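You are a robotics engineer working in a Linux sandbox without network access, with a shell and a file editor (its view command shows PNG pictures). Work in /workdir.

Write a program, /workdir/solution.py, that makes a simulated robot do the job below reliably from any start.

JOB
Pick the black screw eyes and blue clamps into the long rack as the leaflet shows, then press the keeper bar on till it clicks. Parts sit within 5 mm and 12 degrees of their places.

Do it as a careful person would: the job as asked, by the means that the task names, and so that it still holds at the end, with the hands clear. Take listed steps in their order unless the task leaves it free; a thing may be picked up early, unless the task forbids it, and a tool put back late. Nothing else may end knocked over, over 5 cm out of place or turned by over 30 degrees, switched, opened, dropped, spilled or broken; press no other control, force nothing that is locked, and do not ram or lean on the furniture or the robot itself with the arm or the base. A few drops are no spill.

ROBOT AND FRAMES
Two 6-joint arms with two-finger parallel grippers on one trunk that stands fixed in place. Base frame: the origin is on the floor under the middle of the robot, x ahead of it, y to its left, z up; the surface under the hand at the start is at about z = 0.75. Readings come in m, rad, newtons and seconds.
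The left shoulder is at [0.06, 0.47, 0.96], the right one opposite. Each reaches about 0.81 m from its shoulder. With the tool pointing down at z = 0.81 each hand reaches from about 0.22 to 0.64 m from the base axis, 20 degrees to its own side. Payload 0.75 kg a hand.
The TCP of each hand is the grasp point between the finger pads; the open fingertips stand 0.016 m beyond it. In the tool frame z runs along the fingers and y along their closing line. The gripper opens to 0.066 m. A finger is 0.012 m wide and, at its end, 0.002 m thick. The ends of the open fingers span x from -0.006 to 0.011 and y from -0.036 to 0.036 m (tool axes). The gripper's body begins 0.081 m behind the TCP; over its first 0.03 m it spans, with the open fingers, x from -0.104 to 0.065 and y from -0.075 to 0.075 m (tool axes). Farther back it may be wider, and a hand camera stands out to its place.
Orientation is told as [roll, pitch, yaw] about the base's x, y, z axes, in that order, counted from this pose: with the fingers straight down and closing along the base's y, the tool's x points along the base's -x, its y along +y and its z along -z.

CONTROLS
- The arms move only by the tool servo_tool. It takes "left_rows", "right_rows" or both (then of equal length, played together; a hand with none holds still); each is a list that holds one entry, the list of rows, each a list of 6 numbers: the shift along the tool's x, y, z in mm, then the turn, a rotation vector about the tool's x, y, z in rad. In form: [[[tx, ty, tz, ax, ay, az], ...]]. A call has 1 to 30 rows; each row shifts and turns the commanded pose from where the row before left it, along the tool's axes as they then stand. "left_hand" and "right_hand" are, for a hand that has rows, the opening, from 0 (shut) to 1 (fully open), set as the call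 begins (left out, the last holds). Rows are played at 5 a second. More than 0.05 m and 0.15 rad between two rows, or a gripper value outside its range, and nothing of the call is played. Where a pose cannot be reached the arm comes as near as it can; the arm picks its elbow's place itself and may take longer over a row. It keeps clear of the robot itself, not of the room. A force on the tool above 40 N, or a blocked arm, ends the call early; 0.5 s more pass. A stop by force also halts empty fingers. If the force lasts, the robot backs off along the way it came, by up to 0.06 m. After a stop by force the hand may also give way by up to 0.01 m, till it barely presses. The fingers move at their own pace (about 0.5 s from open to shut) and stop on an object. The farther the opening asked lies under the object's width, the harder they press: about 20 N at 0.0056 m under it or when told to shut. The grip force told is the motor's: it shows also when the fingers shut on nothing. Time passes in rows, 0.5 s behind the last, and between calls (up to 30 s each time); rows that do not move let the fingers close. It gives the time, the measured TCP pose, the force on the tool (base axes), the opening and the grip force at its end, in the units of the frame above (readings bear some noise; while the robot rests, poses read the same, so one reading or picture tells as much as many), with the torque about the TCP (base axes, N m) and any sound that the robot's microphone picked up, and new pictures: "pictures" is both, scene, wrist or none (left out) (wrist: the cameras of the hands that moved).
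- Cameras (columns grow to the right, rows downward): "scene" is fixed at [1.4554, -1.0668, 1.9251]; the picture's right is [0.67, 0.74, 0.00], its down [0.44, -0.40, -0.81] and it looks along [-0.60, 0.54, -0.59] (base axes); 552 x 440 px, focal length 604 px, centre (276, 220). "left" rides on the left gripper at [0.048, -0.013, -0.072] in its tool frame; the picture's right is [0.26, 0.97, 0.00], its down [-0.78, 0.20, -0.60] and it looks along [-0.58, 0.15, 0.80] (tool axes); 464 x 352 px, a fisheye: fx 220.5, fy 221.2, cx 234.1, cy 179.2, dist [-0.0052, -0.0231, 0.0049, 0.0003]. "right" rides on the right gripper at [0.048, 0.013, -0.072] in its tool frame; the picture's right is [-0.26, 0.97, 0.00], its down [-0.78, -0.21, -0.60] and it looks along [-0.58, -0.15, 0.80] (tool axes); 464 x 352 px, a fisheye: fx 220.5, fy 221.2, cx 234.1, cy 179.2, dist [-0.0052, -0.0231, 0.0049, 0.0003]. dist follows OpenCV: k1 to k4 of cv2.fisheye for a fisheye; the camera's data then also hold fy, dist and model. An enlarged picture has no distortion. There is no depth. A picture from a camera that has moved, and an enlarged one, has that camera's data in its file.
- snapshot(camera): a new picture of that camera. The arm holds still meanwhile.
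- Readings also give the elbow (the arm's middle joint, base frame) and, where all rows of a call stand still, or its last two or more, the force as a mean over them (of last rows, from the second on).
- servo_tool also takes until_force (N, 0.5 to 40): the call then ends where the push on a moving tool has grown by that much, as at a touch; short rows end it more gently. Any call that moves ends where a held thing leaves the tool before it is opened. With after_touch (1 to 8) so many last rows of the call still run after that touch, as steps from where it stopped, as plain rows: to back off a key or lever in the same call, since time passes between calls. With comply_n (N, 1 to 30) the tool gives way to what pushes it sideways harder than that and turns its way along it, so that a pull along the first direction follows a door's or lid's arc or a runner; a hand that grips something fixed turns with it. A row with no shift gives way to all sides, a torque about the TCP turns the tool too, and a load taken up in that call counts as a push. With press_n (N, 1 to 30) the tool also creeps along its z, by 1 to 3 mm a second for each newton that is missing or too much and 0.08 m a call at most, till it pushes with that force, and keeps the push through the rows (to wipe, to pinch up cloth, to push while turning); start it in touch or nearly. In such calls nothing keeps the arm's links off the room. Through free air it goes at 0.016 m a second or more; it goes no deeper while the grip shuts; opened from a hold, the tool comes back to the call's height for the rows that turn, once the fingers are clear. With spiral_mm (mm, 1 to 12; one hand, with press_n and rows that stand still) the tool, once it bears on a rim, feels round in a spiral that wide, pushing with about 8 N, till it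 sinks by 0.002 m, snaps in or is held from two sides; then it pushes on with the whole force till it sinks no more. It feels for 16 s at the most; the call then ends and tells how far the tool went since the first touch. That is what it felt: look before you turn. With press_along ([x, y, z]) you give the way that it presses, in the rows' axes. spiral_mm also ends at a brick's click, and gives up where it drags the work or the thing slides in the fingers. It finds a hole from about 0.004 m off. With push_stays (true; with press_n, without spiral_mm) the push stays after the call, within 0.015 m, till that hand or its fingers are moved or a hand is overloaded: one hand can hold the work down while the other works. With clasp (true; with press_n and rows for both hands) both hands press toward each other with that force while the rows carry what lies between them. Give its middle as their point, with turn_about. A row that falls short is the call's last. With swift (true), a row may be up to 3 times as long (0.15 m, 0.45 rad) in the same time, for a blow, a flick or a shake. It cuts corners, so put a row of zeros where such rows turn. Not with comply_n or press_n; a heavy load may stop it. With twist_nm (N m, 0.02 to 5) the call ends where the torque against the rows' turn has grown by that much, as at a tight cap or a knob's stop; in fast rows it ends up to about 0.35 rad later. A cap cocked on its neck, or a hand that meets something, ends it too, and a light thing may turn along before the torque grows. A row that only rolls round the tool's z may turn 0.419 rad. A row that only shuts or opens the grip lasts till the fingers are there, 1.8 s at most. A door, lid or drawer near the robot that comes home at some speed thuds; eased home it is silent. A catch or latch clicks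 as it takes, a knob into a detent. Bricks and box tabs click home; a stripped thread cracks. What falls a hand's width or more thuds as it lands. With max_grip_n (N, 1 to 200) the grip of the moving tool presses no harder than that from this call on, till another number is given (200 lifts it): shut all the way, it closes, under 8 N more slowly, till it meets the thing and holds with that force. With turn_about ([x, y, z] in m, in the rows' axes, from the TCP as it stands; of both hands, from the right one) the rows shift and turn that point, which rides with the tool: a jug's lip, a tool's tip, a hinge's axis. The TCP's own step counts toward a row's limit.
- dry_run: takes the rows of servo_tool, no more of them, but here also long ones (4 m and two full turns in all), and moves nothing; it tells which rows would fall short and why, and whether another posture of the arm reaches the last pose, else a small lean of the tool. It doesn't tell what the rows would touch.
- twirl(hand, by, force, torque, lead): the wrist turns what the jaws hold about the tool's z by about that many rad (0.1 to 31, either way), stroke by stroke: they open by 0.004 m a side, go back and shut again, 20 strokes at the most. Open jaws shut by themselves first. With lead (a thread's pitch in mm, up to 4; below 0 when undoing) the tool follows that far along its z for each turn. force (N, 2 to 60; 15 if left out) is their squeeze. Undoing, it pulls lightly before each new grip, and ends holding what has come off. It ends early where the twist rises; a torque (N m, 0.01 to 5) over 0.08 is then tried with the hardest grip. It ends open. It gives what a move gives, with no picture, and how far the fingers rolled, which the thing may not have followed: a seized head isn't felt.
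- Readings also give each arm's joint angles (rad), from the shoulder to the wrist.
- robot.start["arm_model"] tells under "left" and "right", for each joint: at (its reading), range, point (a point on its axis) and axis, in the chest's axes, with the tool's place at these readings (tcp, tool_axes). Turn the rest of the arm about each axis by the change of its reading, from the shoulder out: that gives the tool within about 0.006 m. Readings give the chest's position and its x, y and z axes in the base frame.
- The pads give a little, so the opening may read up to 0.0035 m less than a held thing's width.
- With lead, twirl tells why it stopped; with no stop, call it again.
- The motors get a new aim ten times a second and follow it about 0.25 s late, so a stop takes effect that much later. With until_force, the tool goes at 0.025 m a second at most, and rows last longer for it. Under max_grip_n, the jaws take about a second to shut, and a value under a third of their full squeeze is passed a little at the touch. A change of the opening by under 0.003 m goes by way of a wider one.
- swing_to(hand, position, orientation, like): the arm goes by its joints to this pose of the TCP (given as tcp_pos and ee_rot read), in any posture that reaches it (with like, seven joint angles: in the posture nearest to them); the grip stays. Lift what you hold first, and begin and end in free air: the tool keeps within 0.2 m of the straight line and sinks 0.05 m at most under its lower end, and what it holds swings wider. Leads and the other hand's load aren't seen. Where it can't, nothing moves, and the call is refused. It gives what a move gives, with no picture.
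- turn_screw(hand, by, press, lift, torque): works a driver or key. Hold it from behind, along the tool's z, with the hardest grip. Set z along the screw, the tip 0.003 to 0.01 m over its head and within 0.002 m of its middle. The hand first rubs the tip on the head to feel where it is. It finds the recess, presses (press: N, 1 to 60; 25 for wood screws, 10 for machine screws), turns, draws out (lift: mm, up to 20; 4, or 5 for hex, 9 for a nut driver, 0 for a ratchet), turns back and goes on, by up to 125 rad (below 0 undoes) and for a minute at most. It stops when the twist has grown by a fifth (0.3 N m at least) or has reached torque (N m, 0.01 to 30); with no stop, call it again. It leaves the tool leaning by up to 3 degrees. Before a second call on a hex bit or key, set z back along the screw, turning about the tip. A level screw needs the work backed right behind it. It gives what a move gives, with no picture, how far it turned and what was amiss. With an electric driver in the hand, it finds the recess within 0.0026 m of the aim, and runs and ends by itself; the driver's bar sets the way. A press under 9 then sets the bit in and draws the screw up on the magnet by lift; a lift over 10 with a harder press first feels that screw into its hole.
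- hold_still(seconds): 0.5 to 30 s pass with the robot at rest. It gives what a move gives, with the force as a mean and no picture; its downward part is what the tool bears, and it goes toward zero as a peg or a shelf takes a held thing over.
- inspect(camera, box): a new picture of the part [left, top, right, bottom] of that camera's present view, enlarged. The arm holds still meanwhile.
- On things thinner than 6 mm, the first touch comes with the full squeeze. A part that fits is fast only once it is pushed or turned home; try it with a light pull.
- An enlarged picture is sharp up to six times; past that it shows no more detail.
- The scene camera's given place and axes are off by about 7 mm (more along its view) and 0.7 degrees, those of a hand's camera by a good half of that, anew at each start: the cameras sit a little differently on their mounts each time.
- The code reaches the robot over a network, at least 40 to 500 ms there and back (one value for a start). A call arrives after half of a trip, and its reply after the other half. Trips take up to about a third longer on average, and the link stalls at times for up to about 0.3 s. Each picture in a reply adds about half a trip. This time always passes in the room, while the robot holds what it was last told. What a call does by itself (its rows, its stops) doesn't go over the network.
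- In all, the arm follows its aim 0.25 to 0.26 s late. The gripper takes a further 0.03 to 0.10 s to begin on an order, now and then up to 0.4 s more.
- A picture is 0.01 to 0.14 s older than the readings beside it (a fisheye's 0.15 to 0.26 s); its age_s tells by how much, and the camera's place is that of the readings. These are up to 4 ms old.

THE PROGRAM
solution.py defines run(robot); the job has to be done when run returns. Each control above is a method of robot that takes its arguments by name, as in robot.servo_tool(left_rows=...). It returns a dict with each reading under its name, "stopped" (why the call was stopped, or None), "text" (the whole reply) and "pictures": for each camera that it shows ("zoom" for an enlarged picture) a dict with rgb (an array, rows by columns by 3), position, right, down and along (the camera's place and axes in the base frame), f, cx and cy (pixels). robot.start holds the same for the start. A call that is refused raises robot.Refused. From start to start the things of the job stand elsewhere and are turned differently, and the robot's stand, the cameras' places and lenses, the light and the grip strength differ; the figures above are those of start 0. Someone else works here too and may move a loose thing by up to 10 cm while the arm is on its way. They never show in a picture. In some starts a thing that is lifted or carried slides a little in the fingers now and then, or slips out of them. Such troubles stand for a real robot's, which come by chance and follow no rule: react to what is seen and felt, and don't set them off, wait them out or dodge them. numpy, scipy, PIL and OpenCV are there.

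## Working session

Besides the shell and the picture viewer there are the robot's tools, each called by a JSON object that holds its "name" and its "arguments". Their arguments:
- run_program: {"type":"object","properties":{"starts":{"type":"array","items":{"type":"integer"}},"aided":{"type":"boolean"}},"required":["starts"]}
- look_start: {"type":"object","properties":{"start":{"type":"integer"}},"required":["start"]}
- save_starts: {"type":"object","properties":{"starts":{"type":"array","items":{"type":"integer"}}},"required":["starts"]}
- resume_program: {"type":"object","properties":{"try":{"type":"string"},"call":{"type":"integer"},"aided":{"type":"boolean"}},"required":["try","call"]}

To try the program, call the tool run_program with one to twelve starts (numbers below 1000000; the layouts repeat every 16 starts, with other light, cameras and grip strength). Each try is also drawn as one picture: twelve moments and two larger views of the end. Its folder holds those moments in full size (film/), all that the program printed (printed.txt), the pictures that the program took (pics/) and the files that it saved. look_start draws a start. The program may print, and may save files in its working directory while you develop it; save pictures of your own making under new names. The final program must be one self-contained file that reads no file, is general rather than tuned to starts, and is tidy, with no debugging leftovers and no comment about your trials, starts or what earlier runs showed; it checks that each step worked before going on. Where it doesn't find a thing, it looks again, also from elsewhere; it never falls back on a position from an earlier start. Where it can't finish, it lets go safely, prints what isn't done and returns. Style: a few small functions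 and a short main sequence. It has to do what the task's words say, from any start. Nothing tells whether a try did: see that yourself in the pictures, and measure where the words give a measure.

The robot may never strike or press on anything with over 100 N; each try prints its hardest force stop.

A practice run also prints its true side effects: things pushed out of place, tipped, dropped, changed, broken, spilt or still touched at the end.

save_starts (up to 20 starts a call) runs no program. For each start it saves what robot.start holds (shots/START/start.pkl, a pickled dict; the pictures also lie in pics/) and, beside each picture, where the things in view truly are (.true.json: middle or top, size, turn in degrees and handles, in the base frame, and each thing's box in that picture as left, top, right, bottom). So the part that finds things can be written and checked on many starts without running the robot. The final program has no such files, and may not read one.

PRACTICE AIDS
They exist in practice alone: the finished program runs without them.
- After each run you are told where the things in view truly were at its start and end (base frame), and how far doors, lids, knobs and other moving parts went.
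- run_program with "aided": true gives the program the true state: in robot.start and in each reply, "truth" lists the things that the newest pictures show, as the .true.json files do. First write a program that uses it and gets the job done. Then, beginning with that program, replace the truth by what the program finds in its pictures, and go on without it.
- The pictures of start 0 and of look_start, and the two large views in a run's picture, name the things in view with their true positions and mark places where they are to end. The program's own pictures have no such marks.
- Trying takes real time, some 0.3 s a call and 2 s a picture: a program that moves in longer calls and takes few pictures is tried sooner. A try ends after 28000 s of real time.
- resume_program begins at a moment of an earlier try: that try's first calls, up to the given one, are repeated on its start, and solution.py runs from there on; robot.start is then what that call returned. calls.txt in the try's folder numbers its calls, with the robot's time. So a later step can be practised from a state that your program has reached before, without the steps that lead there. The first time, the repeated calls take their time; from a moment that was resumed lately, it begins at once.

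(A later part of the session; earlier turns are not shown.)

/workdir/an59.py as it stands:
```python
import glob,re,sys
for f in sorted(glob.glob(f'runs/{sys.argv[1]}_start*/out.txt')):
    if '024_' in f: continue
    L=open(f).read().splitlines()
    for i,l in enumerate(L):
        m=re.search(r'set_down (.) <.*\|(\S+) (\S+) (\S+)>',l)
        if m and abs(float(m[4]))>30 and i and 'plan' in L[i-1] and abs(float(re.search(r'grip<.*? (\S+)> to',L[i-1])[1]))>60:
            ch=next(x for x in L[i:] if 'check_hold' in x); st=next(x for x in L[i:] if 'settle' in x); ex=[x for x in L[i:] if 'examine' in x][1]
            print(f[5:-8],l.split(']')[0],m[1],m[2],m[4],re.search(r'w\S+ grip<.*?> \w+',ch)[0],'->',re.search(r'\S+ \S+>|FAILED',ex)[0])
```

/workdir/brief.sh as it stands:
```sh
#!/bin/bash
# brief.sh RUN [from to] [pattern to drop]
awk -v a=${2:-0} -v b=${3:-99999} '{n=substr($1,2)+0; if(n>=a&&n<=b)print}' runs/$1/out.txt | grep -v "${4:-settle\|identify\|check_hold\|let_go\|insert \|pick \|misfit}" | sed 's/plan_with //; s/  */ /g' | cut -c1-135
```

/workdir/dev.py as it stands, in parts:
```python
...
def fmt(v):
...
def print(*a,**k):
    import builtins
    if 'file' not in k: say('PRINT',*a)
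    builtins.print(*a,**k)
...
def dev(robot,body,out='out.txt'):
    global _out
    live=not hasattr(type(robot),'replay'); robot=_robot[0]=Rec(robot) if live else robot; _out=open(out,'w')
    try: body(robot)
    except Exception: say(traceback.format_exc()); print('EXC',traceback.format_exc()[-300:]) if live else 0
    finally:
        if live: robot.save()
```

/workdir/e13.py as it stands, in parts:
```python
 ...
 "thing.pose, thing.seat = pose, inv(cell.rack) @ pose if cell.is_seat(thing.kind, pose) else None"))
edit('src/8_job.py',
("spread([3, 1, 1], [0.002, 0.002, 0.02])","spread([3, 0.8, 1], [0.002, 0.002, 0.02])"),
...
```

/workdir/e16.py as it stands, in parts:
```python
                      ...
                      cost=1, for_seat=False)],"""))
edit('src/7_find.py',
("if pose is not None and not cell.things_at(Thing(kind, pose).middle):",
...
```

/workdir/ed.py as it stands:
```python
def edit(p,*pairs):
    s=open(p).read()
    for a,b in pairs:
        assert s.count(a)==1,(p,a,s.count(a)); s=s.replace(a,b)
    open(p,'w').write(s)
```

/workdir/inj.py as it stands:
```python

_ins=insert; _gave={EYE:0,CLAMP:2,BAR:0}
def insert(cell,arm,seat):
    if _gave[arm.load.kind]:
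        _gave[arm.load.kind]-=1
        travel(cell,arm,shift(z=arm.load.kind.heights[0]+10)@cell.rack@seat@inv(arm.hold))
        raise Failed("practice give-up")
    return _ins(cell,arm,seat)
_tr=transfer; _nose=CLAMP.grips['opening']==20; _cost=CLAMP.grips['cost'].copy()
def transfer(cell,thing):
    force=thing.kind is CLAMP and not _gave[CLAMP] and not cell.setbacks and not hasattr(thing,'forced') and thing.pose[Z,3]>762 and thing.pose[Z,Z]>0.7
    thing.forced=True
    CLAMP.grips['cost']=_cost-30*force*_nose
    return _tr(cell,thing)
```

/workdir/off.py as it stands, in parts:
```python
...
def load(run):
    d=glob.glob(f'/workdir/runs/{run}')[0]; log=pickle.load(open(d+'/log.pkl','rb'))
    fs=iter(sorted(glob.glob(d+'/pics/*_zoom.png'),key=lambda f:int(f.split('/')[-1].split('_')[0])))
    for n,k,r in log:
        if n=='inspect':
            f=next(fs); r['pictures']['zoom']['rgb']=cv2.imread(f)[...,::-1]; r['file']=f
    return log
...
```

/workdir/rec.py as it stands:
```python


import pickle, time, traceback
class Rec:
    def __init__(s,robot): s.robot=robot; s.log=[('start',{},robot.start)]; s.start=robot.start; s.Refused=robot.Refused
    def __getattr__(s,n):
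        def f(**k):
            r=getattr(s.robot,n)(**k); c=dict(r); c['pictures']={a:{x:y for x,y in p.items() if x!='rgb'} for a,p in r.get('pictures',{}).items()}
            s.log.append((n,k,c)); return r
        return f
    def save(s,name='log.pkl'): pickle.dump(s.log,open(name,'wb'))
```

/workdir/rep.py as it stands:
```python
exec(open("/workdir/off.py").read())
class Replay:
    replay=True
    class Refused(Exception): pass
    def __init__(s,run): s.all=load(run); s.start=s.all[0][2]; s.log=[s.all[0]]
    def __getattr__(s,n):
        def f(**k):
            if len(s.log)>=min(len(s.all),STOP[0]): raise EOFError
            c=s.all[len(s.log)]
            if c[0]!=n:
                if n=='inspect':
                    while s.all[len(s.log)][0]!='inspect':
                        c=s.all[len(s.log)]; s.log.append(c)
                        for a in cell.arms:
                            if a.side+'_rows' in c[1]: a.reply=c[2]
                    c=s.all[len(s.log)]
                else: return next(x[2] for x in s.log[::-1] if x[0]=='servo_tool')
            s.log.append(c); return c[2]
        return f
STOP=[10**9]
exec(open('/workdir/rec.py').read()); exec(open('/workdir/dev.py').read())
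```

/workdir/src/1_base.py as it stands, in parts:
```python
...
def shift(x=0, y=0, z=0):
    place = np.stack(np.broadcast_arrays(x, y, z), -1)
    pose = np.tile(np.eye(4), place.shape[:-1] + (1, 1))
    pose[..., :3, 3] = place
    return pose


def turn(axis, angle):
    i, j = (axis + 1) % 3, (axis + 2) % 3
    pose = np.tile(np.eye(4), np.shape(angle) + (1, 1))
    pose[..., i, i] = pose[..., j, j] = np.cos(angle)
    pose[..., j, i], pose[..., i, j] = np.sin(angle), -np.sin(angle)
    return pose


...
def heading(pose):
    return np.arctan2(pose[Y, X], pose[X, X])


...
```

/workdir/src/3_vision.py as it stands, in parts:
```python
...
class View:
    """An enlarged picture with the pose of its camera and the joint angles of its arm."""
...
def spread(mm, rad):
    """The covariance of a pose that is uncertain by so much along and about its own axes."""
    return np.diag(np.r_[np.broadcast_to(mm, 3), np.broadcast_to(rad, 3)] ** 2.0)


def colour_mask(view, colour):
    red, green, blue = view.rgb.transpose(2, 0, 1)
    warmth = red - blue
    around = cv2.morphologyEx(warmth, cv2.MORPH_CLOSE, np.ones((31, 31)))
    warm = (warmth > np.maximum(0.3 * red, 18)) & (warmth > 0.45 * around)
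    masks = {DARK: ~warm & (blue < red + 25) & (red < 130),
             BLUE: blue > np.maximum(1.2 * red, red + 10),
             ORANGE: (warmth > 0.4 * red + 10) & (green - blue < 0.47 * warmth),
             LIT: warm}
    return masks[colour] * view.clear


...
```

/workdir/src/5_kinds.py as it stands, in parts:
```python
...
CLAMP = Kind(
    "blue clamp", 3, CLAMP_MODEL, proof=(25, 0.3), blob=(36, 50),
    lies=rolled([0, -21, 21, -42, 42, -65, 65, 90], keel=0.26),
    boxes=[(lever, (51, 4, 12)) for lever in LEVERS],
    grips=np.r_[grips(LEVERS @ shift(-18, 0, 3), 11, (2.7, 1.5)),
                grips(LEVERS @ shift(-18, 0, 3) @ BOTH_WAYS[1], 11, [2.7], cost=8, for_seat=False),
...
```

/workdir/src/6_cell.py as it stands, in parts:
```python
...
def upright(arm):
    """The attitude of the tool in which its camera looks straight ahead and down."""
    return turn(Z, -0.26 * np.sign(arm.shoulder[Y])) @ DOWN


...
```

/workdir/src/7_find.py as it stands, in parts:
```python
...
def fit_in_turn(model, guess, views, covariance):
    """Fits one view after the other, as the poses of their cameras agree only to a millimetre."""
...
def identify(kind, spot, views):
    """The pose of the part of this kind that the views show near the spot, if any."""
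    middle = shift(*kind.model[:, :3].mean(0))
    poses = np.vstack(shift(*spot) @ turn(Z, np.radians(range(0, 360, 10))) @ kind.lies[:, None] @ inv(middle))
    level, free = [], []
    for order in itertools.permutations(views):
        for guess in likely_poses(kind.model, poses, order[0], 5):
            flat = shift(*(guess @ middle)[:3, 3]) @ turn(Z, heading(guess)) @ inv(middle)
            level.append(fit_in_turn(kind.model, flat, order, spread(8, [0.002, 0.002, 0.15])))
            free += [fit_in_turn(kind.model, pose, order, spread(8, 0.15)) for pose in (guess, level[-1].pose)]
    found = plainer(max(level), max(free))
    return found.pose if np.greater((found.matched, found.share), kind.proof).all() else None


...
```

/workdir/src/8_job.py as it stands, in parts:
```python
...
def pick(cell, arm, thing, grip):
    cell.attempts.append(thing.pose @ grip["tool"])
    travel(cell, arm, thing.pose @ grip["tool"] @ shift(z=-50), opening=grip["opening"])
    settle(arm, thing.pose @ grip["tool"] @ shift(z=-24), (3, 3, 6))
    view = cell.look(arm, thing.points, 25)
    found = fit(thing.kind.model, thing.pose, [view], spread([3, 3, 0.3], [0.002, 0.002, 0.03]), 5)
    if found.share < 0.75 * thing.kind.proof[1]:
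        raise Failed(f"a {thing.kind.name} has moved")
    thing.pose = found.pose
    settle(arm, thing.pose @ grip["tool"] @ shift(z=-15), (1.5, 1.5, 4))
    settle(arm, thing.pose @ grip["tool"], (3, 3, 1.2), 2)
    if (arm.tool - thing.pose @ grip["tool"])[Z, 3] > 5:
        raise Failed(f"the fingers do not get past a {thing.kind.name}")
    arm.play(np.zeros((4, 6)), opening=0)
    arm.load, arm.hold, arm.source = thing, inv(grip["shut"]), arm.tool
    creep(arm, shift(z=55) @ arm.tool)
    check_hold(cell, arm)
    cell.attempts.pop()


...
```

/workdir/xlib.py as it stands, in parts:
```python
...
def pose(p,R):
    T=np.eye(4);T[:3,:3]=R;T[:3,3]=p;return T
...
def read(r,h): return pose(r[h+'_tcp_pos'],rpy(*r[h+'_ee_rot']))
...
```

{"name": "run_program", "arguments": {"starts": [131,108,135,147]}}

```text
start 131: the program ran to its end; ended at 632 s after 335 calls; force stops 0; side effects: none; picture: runs/032_start131/film.png
truly, at the start (base frame, m): peg rack middle [0.388, 0.13, 0.789], turned -90.0 degrees; black screw eye middle [0.327, 0.477, 0.753], turned 49.0 degrees; black screw eye middle [0.3, 0.339, 0.764], turned -174.0 degrees; black screw eye middle [0.229, 0.017, 0.764], turned 51.0 degrees; blue spring clamp middle [0.236, 0.168, 0.767], turned 169.0 degrees; blue spring clamp middle [0.207, 0.109, 0.752], turned 73.0 degrees; blue spring clamp middle [0.313, -0.106, 0.767], turned 30.0 degrees; keeper bar middle [0.425, 0.05, 0.775], turned -90.0 degrees; clamp lever middle [0.209, 0.114, 0.767], turned to -0.0 degrees (shut 0.0, open 27.0); test pad middle [0.34, 0.13, 0.755], turned -90.0 degrees; clamp lever middle [0.322, -0.119, 0.767], turned to -0.0 degrees (shut 0.0, open 27.0); clamp lever middle [0.238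, 0.183, 0.767], turned to -0.0 degrees (shut 0.0, open 27.0); clamp tray middle [0.512, 0.36, 0.766], turned -90.0 degrees; eye tray middle [0.512, 0.515, 0.766], turned -90.0 degrees; spring clamp middle [0.647, -0.009, 0.796], turned 60.0 degrees; clamp lever middle [0.662, -0.017, 0.796], turned to -0.0 degrees (shut 0.0, open 27.0)
truly, at the end (base frame, m): peg rack middle [0.385, 0.13, 0.789], turned -90.0 degrees; black screw eye middle [0.386, 0.266, 0.778], turned 179.0 degrees; black screw eye middle [0.387, 0.219, 0.778], turned 179.0 degrees; black screw eye middle [0.386, 0.171, 0.778], turned 179.0 degrees; blue spring clamp middle [0.368, 0.116, 0.773], turned -1.0 degrees; blue spring clamp middle [0.368, 0.01, 0.773], turned 2.0 degrees; blue spring clamp middle [0.368, 0.063, 0.773], turned 0.0 degrees; keeper bar middle [0.412, 0.218, 0.815], turned -90.0 degrees; rack leaflet middle [0.332, -0.433, 0.883], turned -95.0 degrees
truly, parts that move: clamp lever turns from 0 (shut) to 27 (open) degrees: -0 at the start, -0 to -0 on the way, -0 at the end; clamp lever turns from 0 (shut) to 27 (open) degrees: -0 at the start, -0 to -0 on the way, -0 at the end; clamp lever turns from 0 (shut) to 27 (open) degrees: -0 at the start, -0 to -0 on the way, -0 at the end; clamp lever turns from 0 (shut) to 27 (open) degrees: -0 at the start, -0 to -0 on the way, -0 at the end; clamp lever turns from 0 (shut) to 27 (open) degrees: -0 at the start, -0 to -0 on the way, -0 at the end; clamp lever turns from 0 (shut) to 27 (open) degrees: -0 at the start, -0 to -0 on the way, -0 at the end; clamp lever turns from 0 (shut) to 27 (open) degrees: -0 at the start, -0 to -0 on the way, -0 at the end; clamp lever turns from 0 (shut) to 27 (open) degrees: -0 at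 the start, -0 to -0 on the way, -0 at the end
The rack is filled and the keeper bar is on.

start 108: the program ran to its end; ended at 770 s after 460 calls; force stops 0; side effects: none; picture: runs/032_start108/film.png
truly, at the start (base frame, m): peg rack middle [0.538, 0.13, 0.789], turned -90.0 degrees; black screw eye middle [0.414, 0.116, 0.764], turned -21.0 degrees; black screw eye middle [0.391, 0.301, 0.764], turned -98.0 degrees; black screw eye middle [0.488, -0.146, 0.764], turned -176.0 degrees; blue spring clamp middle [0.366, -0.098, 0.752], turned 103.0 degrees; blue spring clamp middle [0.395, 0.394, 0.767], turned 7.0 degrees; blue spring clamp middle [0.513, -0.085, 0.767], turned -101.0 degrees; keeper bar middle [0.575, 0.05, 0.775], turned -90.0 degrees; clamp lever middle [0.365, -0.093, 0.767], turned to -0.0 degrees (shut 0.0, open 27.0); clamp lever middle [0.498, -0.083, 0.767], turned to -0.0 degrees (shut 0.0, open 27.0); clamp lever middle [0.398, 0.378, 0.767], turned to -0.0 degrees (shut 0.0, open 27.0); test pad middle [0.49, 0.13, 0.755], turned -90.0 degrees; rack leaflet middle [0.497, -0.423, 0.883], turned -99.0 degrees; clamp tray middle [0.662, 0.36, 0.766], turned -90.0 degrees
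truly, at the end (base frame, m): peg rack middle [0.536, 0.131, 0.789], turned -89.0 degrees; black screw eye middle [0.537, 0.171, 0.778], turned 179.0 degrees; black screw eye middle [0.536, 0.219, 0.778], turned 180.0 degrees; black screw eye middle [0.535, 0.266, 0.778], turned -180.0 degrees; blue spring clamp middle [0.521, 0.008, 0.773], turned 0.0 degrees; blue spring clamp middle [0.519, 0.117, 0.773], turned 1.0 degrees; blue spring clamp middle [0.519, 0.063, 0.773], turned 0.0 degrees; keeper bar middle [0.561, 0.219, 0.815], turned -89.0 degrees; rack leaflet middle [0.497, -0.423, 0.883], turned -99.0 degrees
truly, parts that move: clamp lever turns from 0 (shut) to 27 (open) degrees: -0 at the start, -0 to -0 on the way, -0 at the end; clamp lever turns from 0 (shut) to 27 (open) degrees: -0 at the start, -0 to -0 on the way, -0 at the end; clamp lever turns from 0 (shut) to 27 (open) degrees: -0 at the start, -0 to -0 on the way, -0 at the end; clamp lever turns from 0 (shut) to 27 (open) degrees: -0 at the start, -0 to -0 on the way, -0 at the end; clamp lever turns from 0 (shut) to 27 (open) degrees: -0 at the start, -0 to -0 on the way, -0 at the end; clamp lever turns from 0 (shut) to 27 (open) degrees: -0 at the start, -0 to -0 on the way, -0 at the end; clamp lever turns from 0 (shut) to 27 (open) degrees: -0 at the start, -0 to -0 on the way, -0 at the end; clamp lever turns from 0 (shut) to 27 (open) degrees: -0 at the start, -0 to -0 on the way, -0 at the end
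Setback: the fingers do not get past a blue clamp.
Setback: the blue clamp is not in the fingers.
The rack is filled and the keeper bar is on.

start 135: the program ran to its end; ended at 748 s after 470 calls; force stops 0; side effects: none; picture: runs/032_start135/film.png
truly, at the start (base frame, m): peg rack middle [0.448, -0.073, 0.789], turned -87.0 degrees; black screw eye middle [0.384, 0.273, 0.759], turned 155.0 degrees; black screw eye middle [0.295, 0.161, 0.764], turned -100.0 degrees; black screw eye middle [0.332, -0.089, 0.764], turned 75.0 degrees; blue spring clamp middle [0.342, -0.289, 0.767], turned -79.0 degrees; blue spring clamp middle [0.268, 0.047, 0.768], turned -96.0 degrees; blue spring clamp middle [0.275, -0.138, 0.764], turned -79.0 degrees; keeper bar middle [0.523, -0.132, 0.758], turned -93.0 degrees; clamp lever middle [0.327, -0.292, 0.767], turned to -0.0 degrees (shut 0.0, open 27.0); clamp lever middle [0.269, 0.05, 0.752], turned to -0.0 degrees (shut 0.0, open 27.0); test pad middle [0.39, -0.02, 0.755], turned -90.0 degrees; rack leaflet middle [0.399, -0.563, 0.883], turned -92.0 degrees; clamp lever middle [0.262, -0.14, 0.756], turned to -0.0 degrees (shut 0.0, open 27.0); screw eye middle [0.696, -0.266, 0.793], turned -74.0 degrees; spring clamp middle [0.697, -0.159, 0.796], turned 60.0 degrees; clamp lever middle [0.759, -0.282, 0.796], turned to -0.0 degrees (shut 0.0, open 27.0)
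truly, at the end (base frame, m): peg rack middle [0.444, -0.076, 0.789], turned -87.0 degrees; black screw eye middle [0.44, 0.013, 0.778], turned -179.0 degrees; black screw eye middle [0.44, 0.058, 0.778], turned -179.0 degrees; black screw eye middle [0.446, -0.034, 0.778], turned -178.0 degrees; blue spring clamp middle [0.432, -0.197, 0.773], turned 3.0 degrees; blue spring clamp middle [0.427, -0.09, 0.773], turned 3.0 degrees; blue spring clamp middle [0.429, -0.146, 0.773], turned 3.0 degrees; keeper bar middle [0.466, 0.013, 0.815], turned -87.0 degrees; rack leaflet middle [0.399, -0.563, 0.883], turned -92.0 degrees; clamp lever middle [0.434, -0.213, 0.773], turned to -0.0 degrees (shut 0.0, open 27.0); clamp lever middle [0.43, -0.162, 0.773], turned to -0.0 degrees (shut 0.0, open 27.0)
truly, parts that move: clamp lever turns from 0 (shut) to 27 (open) degrees: -0 at the start, -0 to -0 on the way, -0 at the end; clamp lever turns from 0 (shut) to 27 (open) degrees: -0 at the start, -0 to -0 on the way, -0 at the end; clamp lever turns from 0 (shut) to 27 (open) degrees: -0 at the start, -0 to -0 on the way, -0 at the end; clamp lever turns from 0 (shut) to 27 (open) degrees: -0 at the start, -0 to -0 on the way, -0 at the end; clamp lever turns from 0 (shut) to 27 (open) degrees: -0 at the start, -0 to -0 on the way, -0 at the end; clamp lever turns from 0 (shut) to 27 (open) degrees: -0 at the start, -0 to -0 on the way, -0 at the end; clamp lever turns from 0 (shut) to 27 (open) degrees: -0 at the start, -0 to -0 on the way, -0 at the end; clamp lever turns from 0 (shut) to 27 (open) degrees: -0 at the start, -0 to -0 on the way, -0 at the end
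Setback: the fingers do not get past a keeper bar.
The rack is filled and the keeper bar is on.

start 147: the program ran to its end; ended at 602 s after 372 calls; force stops 0; side effects: none; picture: runs/032_start147/film.png
truly, at the start (base frame, m): peg rack middle [0.388, 0.13, 0.789], turned -90.0 degrees; black screw eye middle [0.327, 0.477, 0.753], turned 49.0 degrees; black screw eye middle [0.3, 0.339, 0.764], turned -174.0 degrees; black screw eye middle [0.229, 0.017, 0.764], turned 51.0 degrees; blue spring clamp middle [0.236, 0.168, 0.767], turned 169.0 degrees; blue spring clamp middle [0.207, 0.109, 0.752], turned 73.0 degrees; blue spring clamp middle [0.313, -0.106, 0.767], turned 30.0 degrees; keeper bar middle [0.425, 0.05, 0.775], turned -90.0 degrees; clamp lever middle [0.322, -0.12, 0.767], turned to -0.0 degrees (shut 0.0, open 27.0); test pad middle [0.34, 0.13, 0.755], turned -90.0 degrees; clamp lever middle [0.209, 0.114, 0.767], turned to -0.0 degrees (shut 0.0, open 27.0); clamp lever middle [0.238, 0.183, 0.767], turned to -0.0 degrees (shut 0.0, open 27.0); spring clamp middle [0.647, -0.01, 0.796], turned 60.0 degrees; clamp tray middle [0.512, 0.36, 0.766], turned -90.0 degrees; screw eye middle [0.646, -0.117, 0.793], turned -75.0 degrees; clamp lever middle [0.662, -0.017, 0.796], turned to -0.0 degrees (shut 0.0, open 27.0)
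truly, at the end (base frame, m): peg rack middle [0.387, 0.13, 0.789], turned -90.0 degrees; black screw eye middle [0.388, 0.265, 0.778], turned 179.0 degrees; black screw eye middle [0.388, 0.219, 0.778], turned 179.0 degrees; black screw eye middle [0.388, 0.171, 0.778], turned 179.0 degrees; blue spring clamp middle [0.371, 0.117, 0.773], turned 0.0 degrees; blue spring clamp middle [0.37, 0.01, 0.773], turned 0.0 degrees; blue spring clamp middle [0.369, 0.062, 0.773], turned 1.0 degrees; keeper bar middle [0.413, 0.218, 0.815], turned -90.0 degrees; rack leaflet middle [0.332, -0.433, 0.883], turned -95.0 degrees
truly, parts that move: clamp lever turns from 0 (shut) to 27 (open) degrees: -0 at the start, -0 to -0 on the way, -0 at the end; clamp lever turns from 0 (shut) to 27 (open) degrees: -0 at the start, -0 to -0 on the way, -0 at the end; clamp lever turns from 0 (shut) to 27 (open) degrees: -0 at the start, -0 to -0 on the way, -0 at the end; clamp lever turns from 0 (shut) to 27 (open) degrees: -0 at the start, -0 to -0 on the way, -0 at the end; clamp lever turns from 0 (shut) to 27 (open) degrees: -0 at the start, -0 to -0 on the way, -0 at the end; clamp lever turns from 0 (shut) to 27 (open) degrees: -0 at the start, -0 to -0 on the way, -0 at the end; clamp lever turns from 0 (shut) to 27 (open) degrees: -0 at the start, -0 to -0 on the way, -0 at the end; clamp lever turns from 0 (shut) to 27 (open) degrees: -0 at the start, -0 to -0 on the way, -0 at the end
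The rack is filled and the keeper bar is on.
```

```bash
cd /workdir && python an59.py '032'; grep -n -B12 -A3 'PRINT Setback' runs/032_start108/out.txt | cut -c1-190; grep -n -B12 -A3 'PRINT Setback' runs/032_start135/out.txt | cut -c1-190
```

```text
032_start108 [356 R -78.8 -41.0 w11.0 grip<-2.3 -1.9 -0.8|-4.1 -4.3 83.5> FREE -> 0.0 -0.0>
032_start131 [175 R 101.2 -41.0 w10.9 grip<-1.6 -1.7 0.1|155.4 0.0 -89.9> plain -> -0.0 0.0>
032_start135 [181 L -11.2 41.0 w10.9 grip<-2.6 1.4 -0.1|-164.7 0.8 88.8> plain -> 0.0 0.0>
032_start147 [215 R 101.2 -41.0 w11.1 grip<-2.0 -1.8 0.2|154.5 0.0 -90.0> plain -> -0.0 0.0>
162-[272]  examine L seated=True <-17.3 -76.3 5.3|-0.5 0.0 0.0> 
163-[272] transfer clamp<368.1 -98.5 770.3|106.5 2.0 65.8>
164-[278]   identify clamp [ 368.7 -100.6  770.4] ok <369.8 -96.2 761.0|101.6 8.9 -82.9> FREE n45/78 s0.37/0.45 
165-[278]  examine R seated=False <-173.1 -226.2 -6.0|101.3 8.9 -82.9> 
166-[278]  plan_with plan 25.7 L grip<-3.2 -3.6 0.0|15.1 0.0 90.0> to<418.5 156.7 771.8|-78.8 9.9 -41.0> 
167-[278]  plan_with plan 19.3 R grip<-2.6 -1.3 0.0|165.1 0.0 -90.0> to<418.5 -113.3 771.8|-78.8 9.9 -41.0> 
168-[278]  pick R clamp<369.8 -96.2 761.0|101.6 8.9 -82.9>
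169-[280]   settle True x1 z802 [0.4 0.3 0.7] 
170-[282]   settle True x1 z790 [-0.2  0.3 -0.1] 
171-[284]   settle False x2 z775 [1.3 1.2 5.8] 
172-[284]   pick FAILED the fingers do not get past a blue clamp
173-[284]  transfer FAILED the fingers do not get past a blue clamp
174:[284] PRINT Setback: the fingers do not get past a blue clamp.
175-[284] free_hands
176-[290] find_rack <541.6 130.9 767.0|0.4 0.0 0.0>n375 s0.77 
177-[290] survey
--
183-[307] transfer clamp<370.0 -87.9 776.8|104.4 33.6 96.1>
184-[311]   identify clamp [370.4 -89.6 778. ] ok <368.2 -91.4 773.0|103.3 30.7 81.5> FREE n40/80 s0.33/0.49 
185-[311]  examine R seated=False <-174.4 -221.7 6.0|103.0 30.7 -98.5> 
186-[311]  plan_with plan 20.3 L grip<-2.6 -1.3 0.0|-14.9 0.0 90.0> to<420.3 7.5 771.8|-48.8 9.9 -41.0> 
187-[311]  plan_with plan 20.2 R grip<-2.8 -2.1 0.0|-24.9 0.0 90.0> to<419.3 -112.8 771.8|-78.8 9.9 -41.0> 
188-[311]  pick R clamp<368.2 -91.4 773.0|103.3 30.7 -98.5>
189-[313]   settle True x1 z815 [0.3 0.  0.7] 
190-[315]   settle True x1 z807 [-0.2 -0.  -0.6] 
191-[316]   settle True x1 z793 [0.3 0.3 0.5] 
192-[318]    check_hold FAILED the blue clamp is not in the fingers
193-[318]   pick FAILED the blue clamp is not in the fingers
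194-[318]  transfer FAILED the blue clamp is not in the fingers
195:[318] PRINT Setback: the blue clamp is not in the fingers.
196-[318] free_hands
197-[320]  let_go R
198-[327] find_rack <541.9 131.3 767.0|0.4 0.0 0.0>n370 s0.78 
190-[314] examine R seated=True <-17.0 -129.2 5.4|0.5 0.0 0.0> 
191-[314] transfer bar<517.1 -131.3 757.4|87.6 -0.0 -0.0>
192-[318]   identify bar [ 517.1 -131.3  759. ] ok <517.2 -130.4 758.0|-92.3 0.1 0.0> plain n273/275 s0.85/0.85 
193-[318]  examine R seated=False <72.9 -61.1 -9.0|-95.5 0.1 0.0> 
194-[318]  plan_with plan 1393.4 L grip<-54.0 -0.6 5.3|166.8 27.2 -27.2> to<310.2 -79.6 769.0|-90.0 0.0 0.0> 
195-[318]  plan_with plan 22.1 R grip<0.0 2.5 -1.6|-175.9 -9.1 -24.3> to<310.2 -79.6 769.0|90.0 0.0 0.0> 
196-[318]  pick R bar<517.2 -130.4 758.0|-92.3 0.1 0.0>
197-[320]   settle True x1 z791 [-1.  -0.5 -0.3] 
198-[322]   settle True x1 z783 [-0.4  0.5 -0.9] 
199-[324]   settle False x2 z770 [2.1 2.6 5.7] 
200-[324]   pick FAILED the fingers do not get past a keeper bar
201-[324]  transfer FAILED the fingers do not get past a keeper bar
202:[324] PRINT Setback: the fingers do not get past a keeper bar.
203-[324] free_hands
204-[330] find_rack <440.2 -74.4 767.0|2.6 0.0 0.0>n348 s0.84 
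205-[330] survey
```

```bash
cd /workdir && cat pv.py pics.py; ./brief.sh 032_start108 283 365 settle | cut -c1-170; python pv.py 032_start108 4 0.8 276 278 281 309 311 314 318 350
```

```text
"""pv.py RUN cols scale call call ... : montage of the pictures of those calls"""
exec(open('off.py').read())
log=load(sys.argv[1]); ims=[]; sc=float(sys.argv[3])
for c in map(int,sys.argv[4:]):
    im=cv2.resize(log[c][2]['pictures']['zoom']['rgb'][...,::-1].copy(),None,fx=sc,fy=sc,interpolation=cv2.INTER_AREA if sc<1 else cv2.INTER_CUBIC); cv2.putText(im,str(c),(3,14),0,0.5,(255,255,255),1); ims.append(im)
sheet(ims,int(sys.argv[2]))
import sys,glob,os
from PIL import Image, ImageDraw
run=sys.argv[1]; rs=[tuple(map(int,a.split('-'))) for a in sys.argv[2:]]
fs=[f for f in sorted(glob.glob(f'runs/{run}/pics/*_zoom.png')) if any(r[0]<=int(os.path.basename(f)[:3])<=r[-1] for r in rs)]
cols=8 if len(fs)>18 else 6 if len(fs)>8 else 4; w=1560//cols; h=int(w*.85)
W=Image.new('RGB',(w*cols,h*-(-len(fs)//cols)))
for i,f in enumerate(fs):
    m=Image.open(f).convert('RGB'); m.thumbnail((w,h)); ImageDraw.Draw(m).text((3,3),os.path.basename(f)[:3]); W.paste(m,(w*(i%cols),h*(i//cols)))
W.save('tmp/a.png')
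[284] pick FAILED the fingers do not get past a blue clamp
[284] transfer FAILED the fingers do not get past a blue clamp
[284] PRINT Setback: the fingers do not get past a blue clamp.
[284] free_hands
[290] find_rack <541.6 130.9 767.0|0.4 0.0 0.0>n375 s0.77 
[290] survey
[293] identify bar [585. 44.4 764. ] ok <578.7 50.9 773.5|90.4 0.0 -0.0> plain n188/190 s0.95/0.95 
[296] identify clamp [366.9 -74.3 764. ] ok <370.0 -87.9 776.8|104.4 33.6 96.1> FREE n22/58 s0.35/0.82 
[299] identify eye [548.2 101.7 764. ] NO <510.1 88.4 766.1|-166.7 -3.0 -50.8> FREE n19/28 s0.15/0.29 
[307] identify clamp [549.5 60.8 764. ] ok <525.0 56.3 771.3|-0.3 -0.0 -0.0> plain n70/75 s0.89/0.93 
[307] find_furniture leaflet<504.5 -420.9 752.0|-8.5 0.0 0.0> pad<494.3 129.3 740.0|0.4 0.0 0.0> foam<842.1 -49.0 760.0|0.5 0.0 0.0> 
[307] transfer clamp<370.0 -87.9 776.8|104.4 33.6 96.1>
[311] identify clamp [370.4 -89.6 778. ] ok <368.2 -91.4 773.0|103.3 30.7 81.5> FREE n40/80 s0.33/0.49 
[311] examine R seated=False <-174.4 -221.7 6.0|103.0 30.7 -98.5> 
[311] plan 20.3 L grip<-2.6 -1.3 0.0|-14.9 0.0 90.0> to<420.3 7.5 771.8|-48.8 9.9 -41.0> 
[311] plan 20.2 R grip<-2.8 -2.1 0.0|-24.9 0.0 90.0> to<419.3 -112.8 771.8|-78.8 9.9 -41.0> 
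[311] pick R clamp<368.2 -91.4 773.0|103.3 30.7 -98.5>
[318] check_hold FAILED the blue clamp is not in the fingers
[318] pick FAILED the blue clamp is not in the fingers
[318] transfer FAILED the blue clamp is not in the fingers
[318] PRINT Setback: the blue clamp is not in the fingers.
[318] free_hands
[320] let_go R
[327] find_rack <541.9 131.3 767.0|0.4 0.0 0.0>n370 s0.78 
[327] survey
[330] identify bar [587. 45.6 764. ] ok <578.0 51.8 773.3|-89.6 -0.0 0.0> plain n187/188 s0.98/0.98 
[331] identify clamp [368.9 -71.1 764. ] ok <370.0 -94.6 760.5|103.8 16.2 91.9> FREE n27/54 s0.39/0.67 
[338] identify bar [584.8 80.6 764. ] ok <578.7 50.0 773.2|90.3 0.0 0.0> plain n196/196 s0.98/0.98 
[344] identify clamp [548.4 63.8 764. ] ok <524.6 55.4 772.6|-0.3 -0.0 -0.0> plain n72/79 s0.75/0.80 
[344] find_furniture leaflet<503.5 -420.8 752.0|-8.7 0.0 0.0> pad<494.8 130.1 740.0|0.3 0.0 0.0> foam<843.2 -48.2 760.0|0.5 0.0 0.0> 
[344] transfer clamp<370.0 -94.6 760.5|103.8 16.2 91.9>
[348] identify clamp [370.5 -96.6 761.1] ok <370.1 -95.7 759.8|104.1 14.8 -89.6> FREE n42/103 s0.34/0.55 
[348] examine R seated=False <-172.4 -226.6 -7.2|103.8 14.8 -89.6> 
[348] plan 28.2 L grip<-3.0 -2.9 0.0|-174.9 -0.0 -90.0> to<419.8 7.9 771.8|-78.8 9.9 -41.0> 
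[348] plan 24.5 R grip<-2.6 -1.3 0.0|-14.9 0.0 90.0> to<419.8 -112.1 771.8|-78.8 9.9 -41.0> 
[348] pick R clamp<370.1 -95.7 759.8|104.1 14.8 -89.6>
[356] check_hold w10.9 grip<-1.9 -0.5 -0.9|-9.8 -3.8 84.2> FREE n22/27 s0.55/0.82 rack False n0 s0.00 
[356] plan 17.5 R grip<-2.6 -1.3 0.0|-14.9 0.0 90.0> to<419.8 -112.1 771.8|-78.8 9.9 -41.0> 
[356] set_down R <419.8 -112.1 771.8|-78.8 9.9 -41.0>
[358] check_hold w11.0 grip<-2.3 -1.9 -0.8|-4.1 -4.3 83.5> FREE n22/30 s0.68/0.78 rack False n32 s0.89 
[360] let_go RTraceback (most recent call last):
  File "/workdir/pv.py", line 5, in <module>
    im=cv2.resize(log[c][2]['pictures']['zoom']['rgb'][...,::-1].copy(),None,fx=sc,fy=sc,interpolation=cv2.INTER_AREA if sc<1 else cv2.INTER_CUBIC); cv2.putText(im,str(c),(3,14),0,0.5,(255,255,255),1); ims.append(im)
                  ~~~~~~~~~~~~~~~~~~~~~^^^^^^^^
KeyError: 'zoom'
```

```bash
cd /workdir && python pics.py 032_start108 275-282 296-296 308-318 331-331 345-358
```

```text
(no output)
```

View /workdir/tmp/a.png

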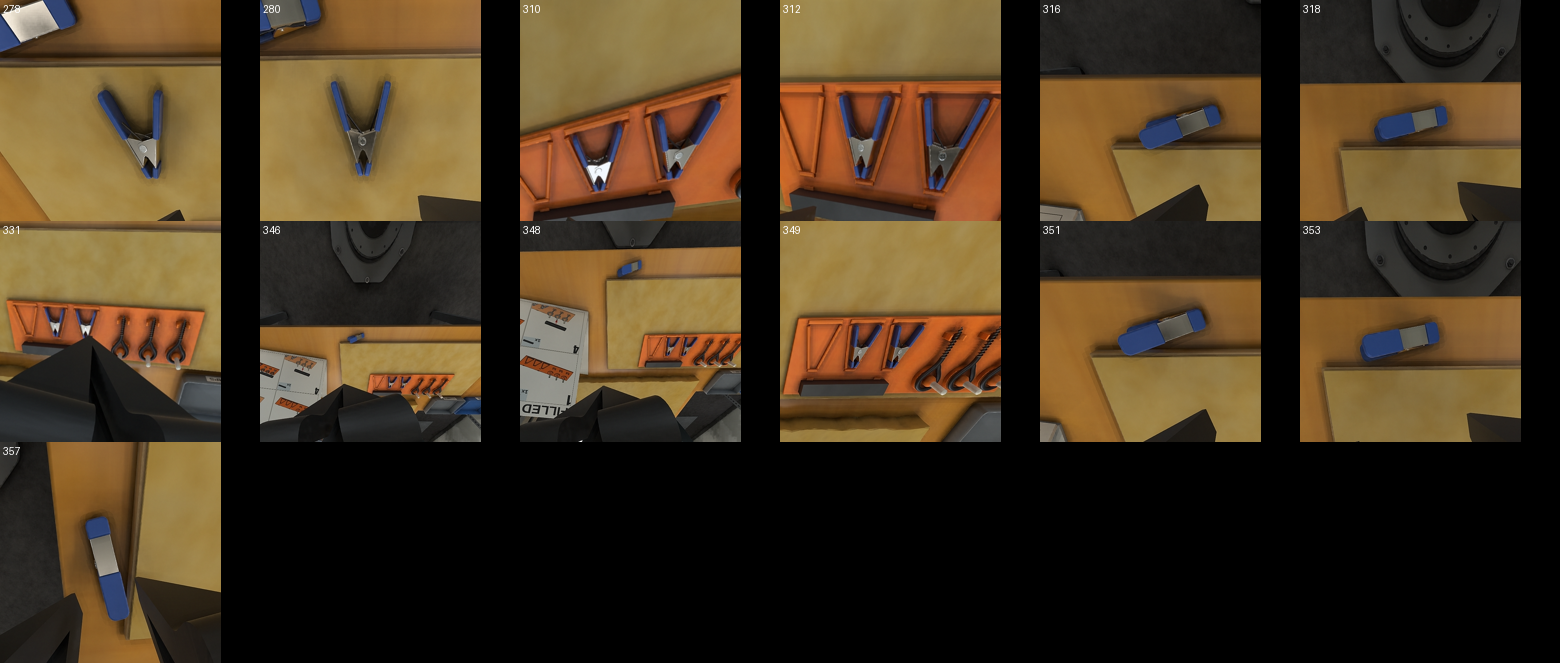

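```bash
cd /workdir && cat off.py rep2.py; cat an57.py an58.py | head -90; ls runs | tr '\n' ' '; ls tmp | head -50
```

```text
import glob,pickle,sys,os
for f in sorted(glob.glob(os.environ.get('SRC','/workdir/src')+'/*.py')): exec(compile(open(f).read(),f,'exec'))
np.set_printoptions(suppress=True,linewidth=220,precision=2)
def load(run):
    d=glob.glob(f'/workdir/runs/{run}')[0]; log=pickle.load(open(d+'/log.pkl','rb'))
    fs=iter(sorted(glob.glob(d+'/pics/*_zoom.png'),key=lambda f:int(f.split('/')[-1].split('_')[0])))
    for n,k,r in log:
        if n=='inspect':
            f=next(fs); r['pictures']['zoom']['rgb']=cv2.imread(f)[...,::-1]; r['file']=f
    return log
def draw(view,items,sc=1.0,text=''):
    im=cv2.resize(np.clip(view.rgb[...,::-1]*(0.6+0.6*view.clear[...,None]),0,255).astype(np.uint8),None,fx=sc,fy=sc,interpolation=cv2.INTER_CUBIC)
    for model,T in items:
        P,N,kind=outline(model,T,view); e=find_edges(model,T,view,1.5)
        for u,g in zip(view.project(P) if len(P) else [],np.abs(e[:,6])<np.hypot(e[:,7],0.35)):
            cv2.circle(im,tuple(np.round(((u+0.5)*sc-0.5)*16).astype(int).tolist()),12,(0,255,0) if g else (255,0,255),-1,cv2.LINE_AA,4)
    cv2.putText(im,str(text),(3,14),0,0.5,(255,255,255),1)
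    return im
def sheet(ims,cols,out='/workdir/tmp/a.png'):
    ims=list(ims)+[ims[0]*0]*(-len(ims)%cols); cv2.imwrite(out,np.vstack([np.hstack(ims[i:i+cols]) for i in range(0,len(ims),cols)]))
def show(T): return np.r_[T[:3,3],Rotation.from_matrix(T[:3,:3]).as_euler('ZYX',degrees=True)].round(1)
"""Replay of an unlogged run from its zoom pictures: python rep2.py RUN START"""
exec(open('/workdir/rep.py').read())
import json
class Replay2:
    replay=True
    class Refused(Exception): pass
    def __init__(s,run,k):
        s.start=pickle.load(open(f'shots/{k}/start.pkl','rb')); s.log=[0]
        s.files=iter(sorted(glob.glob(f'runs/{run}/pics/*_zoom.png')))
        s.arm={a:Arm(s,a,np.zeros((4,6))) for a in('left','right')}
        s.T={a:x.reading for a,x in s.arm.items()}; s.w=dict(left=66,right=66)
    def reply(s,**more):
        r=dict(stopped=None,text='',**more)
        for a,T in s.T.items():
            r[a+'_tcp_pos']=T[:3,3]/1000; r[a+'_ee_rot']=Rotation.from_matrix((T@DOWN)[:3,:3]).as_euler('xyz'); r[a+'_gripper_width']=s.w[a]/1000
        return r
    def servo_tool(s,**k):
        a='left' if 'left_rows' in k else 'right'
        if a+'_hand' in k: s.w[a]=66*k[a+'_hand']
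        if k.get(a+'_hand')==0 and not np.any(k[a+'_rows']): s.w[a]={EYE:3,CLAMP:2.2,BAR:16}[CUR[0].kind]
        return s.reply(heard='snap' if 'press_n' in k else None)
    ahead=False
    def advance(s,arm,ahead=False):
        if s.ahead: s.ahead=False; return
        s.ahead=ahead; f=next(s.files,None)
        if f is None: raise EOFError
        p=json.load(open(f[:-3]+'json')); p['rgb']=cv2.imread(f)[...,::-1]; s.p=p; s.log=[0]*(int(os.path.basename(f)[:3])+1)
        s.T[arm.side]=camera_pose(p)@inv(arm.mount); arm.reply=s.reply()
    def inspect(s,**k): return dict(pictures=dict(zoom=s.p))
CUR=[None]; _pick=pick
def pick(cell,arm,thing,grip): CUR[0]=thing; return _pick(cell,arm,thing,grip)
_pic=Arm.picture; _move=Arm.move
def picture(self,*a): self.robot.advance(self); return _pic(self,*a)
def move(self,goal,*a,**k): self.robot.T[self.side]=self.links(goal)[1]; return _move(self,goal,*a,**k)
Arm.picture=picture; Arm.move=move
HOLDS=[]; _ch=check_hold
def check_hold(cell,arm,*a):
    arm.robot.advance(arm,True); before=arm.hold; r=_ch(cell,arm,*a); HOLDS.append(dict(n=len(arm.robot.log)-1,kind=KINDS.index(arm.load.kind),before=before,hold=arm.hold,tool=arm.tool,rack=cell.rack,view=FITS[-1][3][0][0],width=arm.width)); return r
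if __name__=='__main__':
    dev(Replay2(sys.argv[1],sys.argv[1].split('start')[1]),_run,f'runs/{sys.argv[1]}/out.txt')
    pickle.dump(HOLDS,open(f'tmp/holds_{sys.argv[1]}.pkl','wb'))
exec(open('vw.py').read())
ims=[]
for run,c,near in (('029_start122',389,(209,43)),('029_start122',460,(209,43)),('029_start124',304,(370,-95)),('029_start124',490,(370,-95)),('029_start116',367,(517,-107)),('029_start116',370,(517,-107))):
    v=getview(run,c); T=min((p for n,p,l in v.d['things'] if 'clamp' in n),key=lambda p:norm(p[:2,3]-near))
    f=fit(CLAMP_MODEL,T,[v],spread([3,3,.3],[.002,.002,.03]),5)
    print(run,c,show(T),show(f.pose),'%.0f %.2f'%(f.matched,f.share),[(t['centre'],t.get('yaw'),t.get('tilt')) for t in v.truth or [] if 'clamp' in t['name'] and norm(np.multiply(t['centre'][:2],1000)-near)<30])
    ims.append(crop(v,[(CLAMP_MODEL,f.pose)],T[:3,3],45,500,f'{run[-3:]} {c}'))
sheet(ims,3)
"""old vs new edge_strength on the same pictures"""
os=__import__('os'); os.environ['SRC']='/workdir/bak/src_023'
exec(open('rep.py').read())
import re
old=edge_strength; s=open('src/3_vision.py').read(); exec(s[s.index('def edge_strength'):s.index('def find_edges')]); new=edge_strength; edge_strength=old
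OUT=[]
_id=identify
def identify(kind,spot,views):
    global edge_strength
    r=_id(kind,spot,views); a=_pl[1]
    if kind is CLAMP:
        edge_strength=new; _id(kind,spot,views); b=_pl[1]; edge_strength=old
        OUT.append(('id%d'%len(views),len(_robot[0].log)-1,r is not None,a.pose,a.matched,a.share,b.pose,b.matched,b.share))
    return r
_ch=check_hold
def check_hold(cell,arm,*x):
    global edge_strength
    hold=arm.hold; r=_ch(cell,arm,*x); a=_pl[1]
    if arm.load.kind is CLAMP:
        view=FITS[-1][3][0][0]; edge_strength=new; res=[]
        for edge_strength in (old,new):
            swings = arm.tool @ FINGERTIP @ turn(Y, np.linspace(-0.6, 0.6, 7)) @ inv(FINGERTIP) @ hold
            res.append(plainer(fit(CLAMP_MODEL, arm.tool@hold, [view], spread([3, 0.8, 1], [0.002, 0.002, 0.02]), 5),best_fit(CLAMP_MODEL, swings, [view], spread([5, 2, 3], 0.1), 7)))
        edge_strength=old; a,b=res
        OUT.append(('hold',len(_robot[0].log)-1,r,a.pose,a.matched,a.share,b.pose,b.matched,b.share))
    return r
dev(Replay(sys.argv[1]),_run,f'tmp/rep{sys.argv[1]}.txt')
pickle.dump(OUT,open(f'tmp/cmp_{sys.argv[1]}.pkl','wb'))
002_start2 003_start2 004_start0 005_start0 006_start14 007_start14 007_start7 007_start8 008_start14 009_start0 009_start14 010_start3 010_start4 010_start7 010_start8 011_start14 011_start2 012_start14 013_start10 014_start5 015_start5 015_start8 016_start8 016_start9 017_start1 017_start3 017_start8 018_start8 019_start1 019_start3 019_start8 020_start17 020_start19 020_start20 020_start23 020_start24 020_start26 020_start27 020_start28 021_start32 021_start34 021_start35 021_start37 021_start38 021_start39 021_start41 021_start45 021_start46 021_start47 021_start51 021_start55 022_start58 022_start60 022_start62 022_start63 022_start64 022_start65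 022_start67 022_start68 022_start71 022_start74 022_start79 022_start87 023_start80 023_start81 023_start82 023_start84 023_start85 023_start86 023_start88 023_start89 023_start90 023_start91 023_start92 023_start93 024_start100 024_start101 024_start102 024_start103 024_start104 024_start105 024_start106 024_start107 024_start108 024_start109 024_start110 024_start111 025_start103 025_start108 026_start103 027_start103 029_start116 029_start119 029_start122 029_start124 030_start116 030_start122 030_start124 030_start128 030_start131 030_start139 031_start131 032_start108 032_start131 032_start135 032_start147 a.png
b.png
cal.pkl
cmp_023_start80.pkl
cmp_023_start81.pkl
cmp_023_start82.pkl
cmp_023_start84.pkl
cmp_023_start85.pkl
cmp_023_start86.pkl
cmp_023_start88.pkl
cmp_023_start89.pkl
cmp_023_start90.pkl
cmp_023_start91.pkl
cmp_023_start92.pkl
cmp_023_start93.pkl
e.py
ends.png
ends2.png
f103.png
flatbar.pkl
flatclamps.pkl
flateye.pkl
holds0.pkl
holds1.pkl
holds2.pkl
holds3.pkl
holds_024_start103.pkl
holds_024_start108.pkl
m0
m1
meas_019_start1.pkl
meas_019_start3.pkl
meas_019_start8.pkl
mock0.txt
mock1.txt
mock10.txt
mock11.txt
mock12.txt
mock13.txt
mock14.txt
mock15.txt
mock2.txt
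mock3.txt
mock4.txt
mock6.txt
mock7.txt
mock8.txt
mock9.txt
moves.npy
o.txt
```

```bash
cd /workdir && cat rep.py vw.py; cp -r src bak/src_032; cat > an60.py <<'E'
"""collect the identify calls of a logged run: SRC=... python an60.py RUN [inj]"""
exec(open('rep.py').read())
import copy
if len(sys.argv)>2: exec(open(sys.argv[2]).read())
OUT=[]
_id=identify
def identify(kind,spot,views):
    r=_id(kind,spot,views)
    if kind is CLAMP: OUT.append(dict(run=sys.argv[1],n=len(_robot[0].log)-1,spot=spot,views=[dict(v.__dict__,rgb=v.rgb.astype(np.float16),clear=v.clear.astype(bool)) for v in views],pose=r))
    return r
dev(Replay(sys.argv[1]),_run,f'tmp/rep{sys.argv[1]}.txt')
pickle.dump(OUT,open(f'tmp/ids_{sys.argv[1]}.pkl','wb')); print(sys.argv[1],len(OUT))
E
df -h /workdir | tail -1
```

```text
exec(open("/workdir/off.py").read())
class Replay:
    replay=True
    class Refused(Exception): pass
    def __init__(s,run): s.all=load(run); s.start=s.all[0][2]; s.log=[s.all[0]]
    def __getattr__(s,n):
        def f(**k):
            if len(s.log)>=min(len(s.all),STOP[0]): raise EOFError
            c=s.all[len(s.log)]
            if c[0]!=n:
                if n=='inspect':
                    while s.all[len(s.log)][0]!='inspect':
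                        c=s.all[len(s.log)]; s.log.append(c)
                        for a in cell.arms:
                            if a.side+'_rows' in c[1]: a.reply=c[2]
                    c=s.all[len(s.log)]
                else: return next(x[2] for x in s.log[::-1] if x[0]=='servo_tool')
            s.log.append(c); return c[2]
        return f
STOP=[10**9]
exec(open('/workdir/rec.py').read()); exec(open('/workdir/dev.py').read())
exec(open('/workdir/off.py').read())
_c={}
def getview(run,call):
    if run not in _c: _c[run]=load(run),pickle.load(open(f'/workdir/tmp/views_{run}.pkl','rb'))
    log,V=_c[run]; d=V[call]; v=View(log[call][2]['pictures']['zoom'],d['pose']); v.clear=d['clear'].astype(np.float32); v.d=d; v.shows_rack=d['shows']; v.truth=log[call][2].get('truth'); return v
def calls(run):
    if run not in _c: _c[run]=load(run),pickle.load(open(f'/workdir/tmp/views_{run}.pkl','rb'))
    return sorted(_c[run][1])
def crop(view,items,centre,half,out=460,text=''):
    u=view.project(centre)[0]; s=half*view.focal/apply(inv(view.pose),centre)[0,2]; sc=out/2/s
    im=draw(view,items,sc); u=((u+.5)*sc).astype(int); im=cv2.copyMakeBorder(im,out,out,out,out,0)[u[1]+out//2:u[1]+out//2+out,u[0]+out//2:u[0]+out//2+out].copy()
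    cv2.putText(im,str(text),(3,14),0,0.5,(255,255,255),1); return im
/dev/vda        252G  7.2G   74G   9% /
```

```bash
cd /workdir && export OMP_NUM_THREADS=1; (for r in 032_start108 032_start131 032_start135 032_start147; do SRC=/workdir/bak/src_032 python an60.py $r | tail -1; done) & (for r in 030_start131 030_start124; do SRC=/workdir/bak/src_032 python an60.py $r inj.py | tail -1; done; SRC=/workdir/bak/src_023 python an60.py 023_start92 | tail -1); wait
```

```text
032_start108 23
032_start131 16
030_start131 47
032_start135 22
030_start124 26
032_start147 16
023_start92 16
```

```bash
cd /workdir && python - <<'E'
from ed import edit
edit('src/3_vision.py',
("""def colour_mask(view""",'''def level_spread(pose, mm, rad):
    """The same for a pose that is uncertain along the base's axes and about the upright."""
    axes = np.kron(np.eye(2), pose[:3, :3])
    return axes.T @ spread(mm, [0.002, 0.002, rad]) @ axes


def colour_mask(view'''))
edit('src/7_find.py',
("""            flat = shift(*(guess @ middle)[:3, 3]) @ turn(Z, heading(guess)) @ inv(middle)
            level.append(fit_in_turn(kind.model, flat, order, spread(8, [0.002, 0.002, 0.15])))
""","""            lie = kind.lies[0 if guess[Z, Z] > 0.5 else -1]  # flat or on its side
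            rest = shift(*(guess @ middle)[:3, 3]) @ turn(Z, heading(guess)) @ lie @ inv(middle)
            level.append(fit_in_turn(kind.model, rest, order, level_spread(rest, 8, 0.15)))
"""))
edit('src/8_job.py',("spread([3, 3, 0.3], [0.002, 0.002, 0.03])","level_spread(thing.pose, [3, 3, 0.3], 0.03)"))
E
cat > an61.py <<'E'
exec(open('rep.py').read())
identify=identify.__closure__[[c.cell_contents.__name__ if callable(c.cell_contents) else '' for c in identify.__closure__].index('identify')].cell_contents
def mk(d):
    v=View.__new__(View); v.__dict__.update(d,rgb=d['rgb'].astype(np.float32),clear=d['clear'].astype(np.float32)); return v
for run in sys.argv[1:]:
    for d in pickle.load(open(f'tmp/ids_{run}.pkl','rb')):
        r=identify(CLAMP,d['spot'],[mk(v) for v in d['views']]); o=d['pose']
        if (r is None)!=(o is None) or r is not None and (abs(o[2,2])<0.95 or abs(r[2,2])<.95 or norm((r-o)[:3,3])>0.5): print(run[-3:],d['n'],len(d['views']),fmt(o),'->',fmt(r),_pl[0])
E
export OMP_NUM_THREADS=1; python an61.py 032_start108 032_start131 032_start135 032_start147 > tmp/o1.txt & python an61.py 030_start131 030_start124 023_start92 > tmp/o2.txt; wait; cat tmp/o1.txt tmp/o2.txt
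```

```text
Traceback (most recent call last):
  File "/workdir/an61.py", line 7, in <module>
    r=identify(CLAMP,d['spot'],[mk(v) for v in d['views']]); o=d['pose']
  File "/workdir/src/7_find.py", line 46, in identify
    level.append(fit_in_turn(kind.model, rest, order, level_spread(rest, 8, 0.15)))
                 ~~~~~~~~~~~^^^^^^^^^^^^^^^^^^^^^^^^^^^^^^^^^^^^^^^^^^^^^^^^^^^^^^
  File "/workdir/src/7_find.py", line 32, in fit_in_turn
    found = fit(model, total.pose, [view], total.covariance + spread(1, 0.001), 7)
  File "<string>", line 34, in fit
AttributeError: 'NoneType' object has no attribute 'log'
Traceback (most recent call last):
  File "/workdir/an61.py", line 7, in <module>
    r=identify(CLAMP,d['spot'],[mk(v) for v in d['views']]); o=d['pose']
  File "/workdir/src/7_find.py", line 46, in identify
    level.append(fit_in_turn(kind.model, rest, order, level_spread(rest, 8, 0.15)))
                 ~~~~~~~~~~~^^^^^^^^^^^^^^^^^^^^^^^^^^^^^^^^^^^^^^^^^^^^^^^^^^^^^^
  File "/workdir/src/7_find.py", line 32, in fit_in_turn
    found = fit(model, total.pose, [view], total.covariance + spread(1, 0.001), 7)
  File "<string>", line 34, in fit
AttributeError: 'NoneType' object has no attribute 'log'
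```

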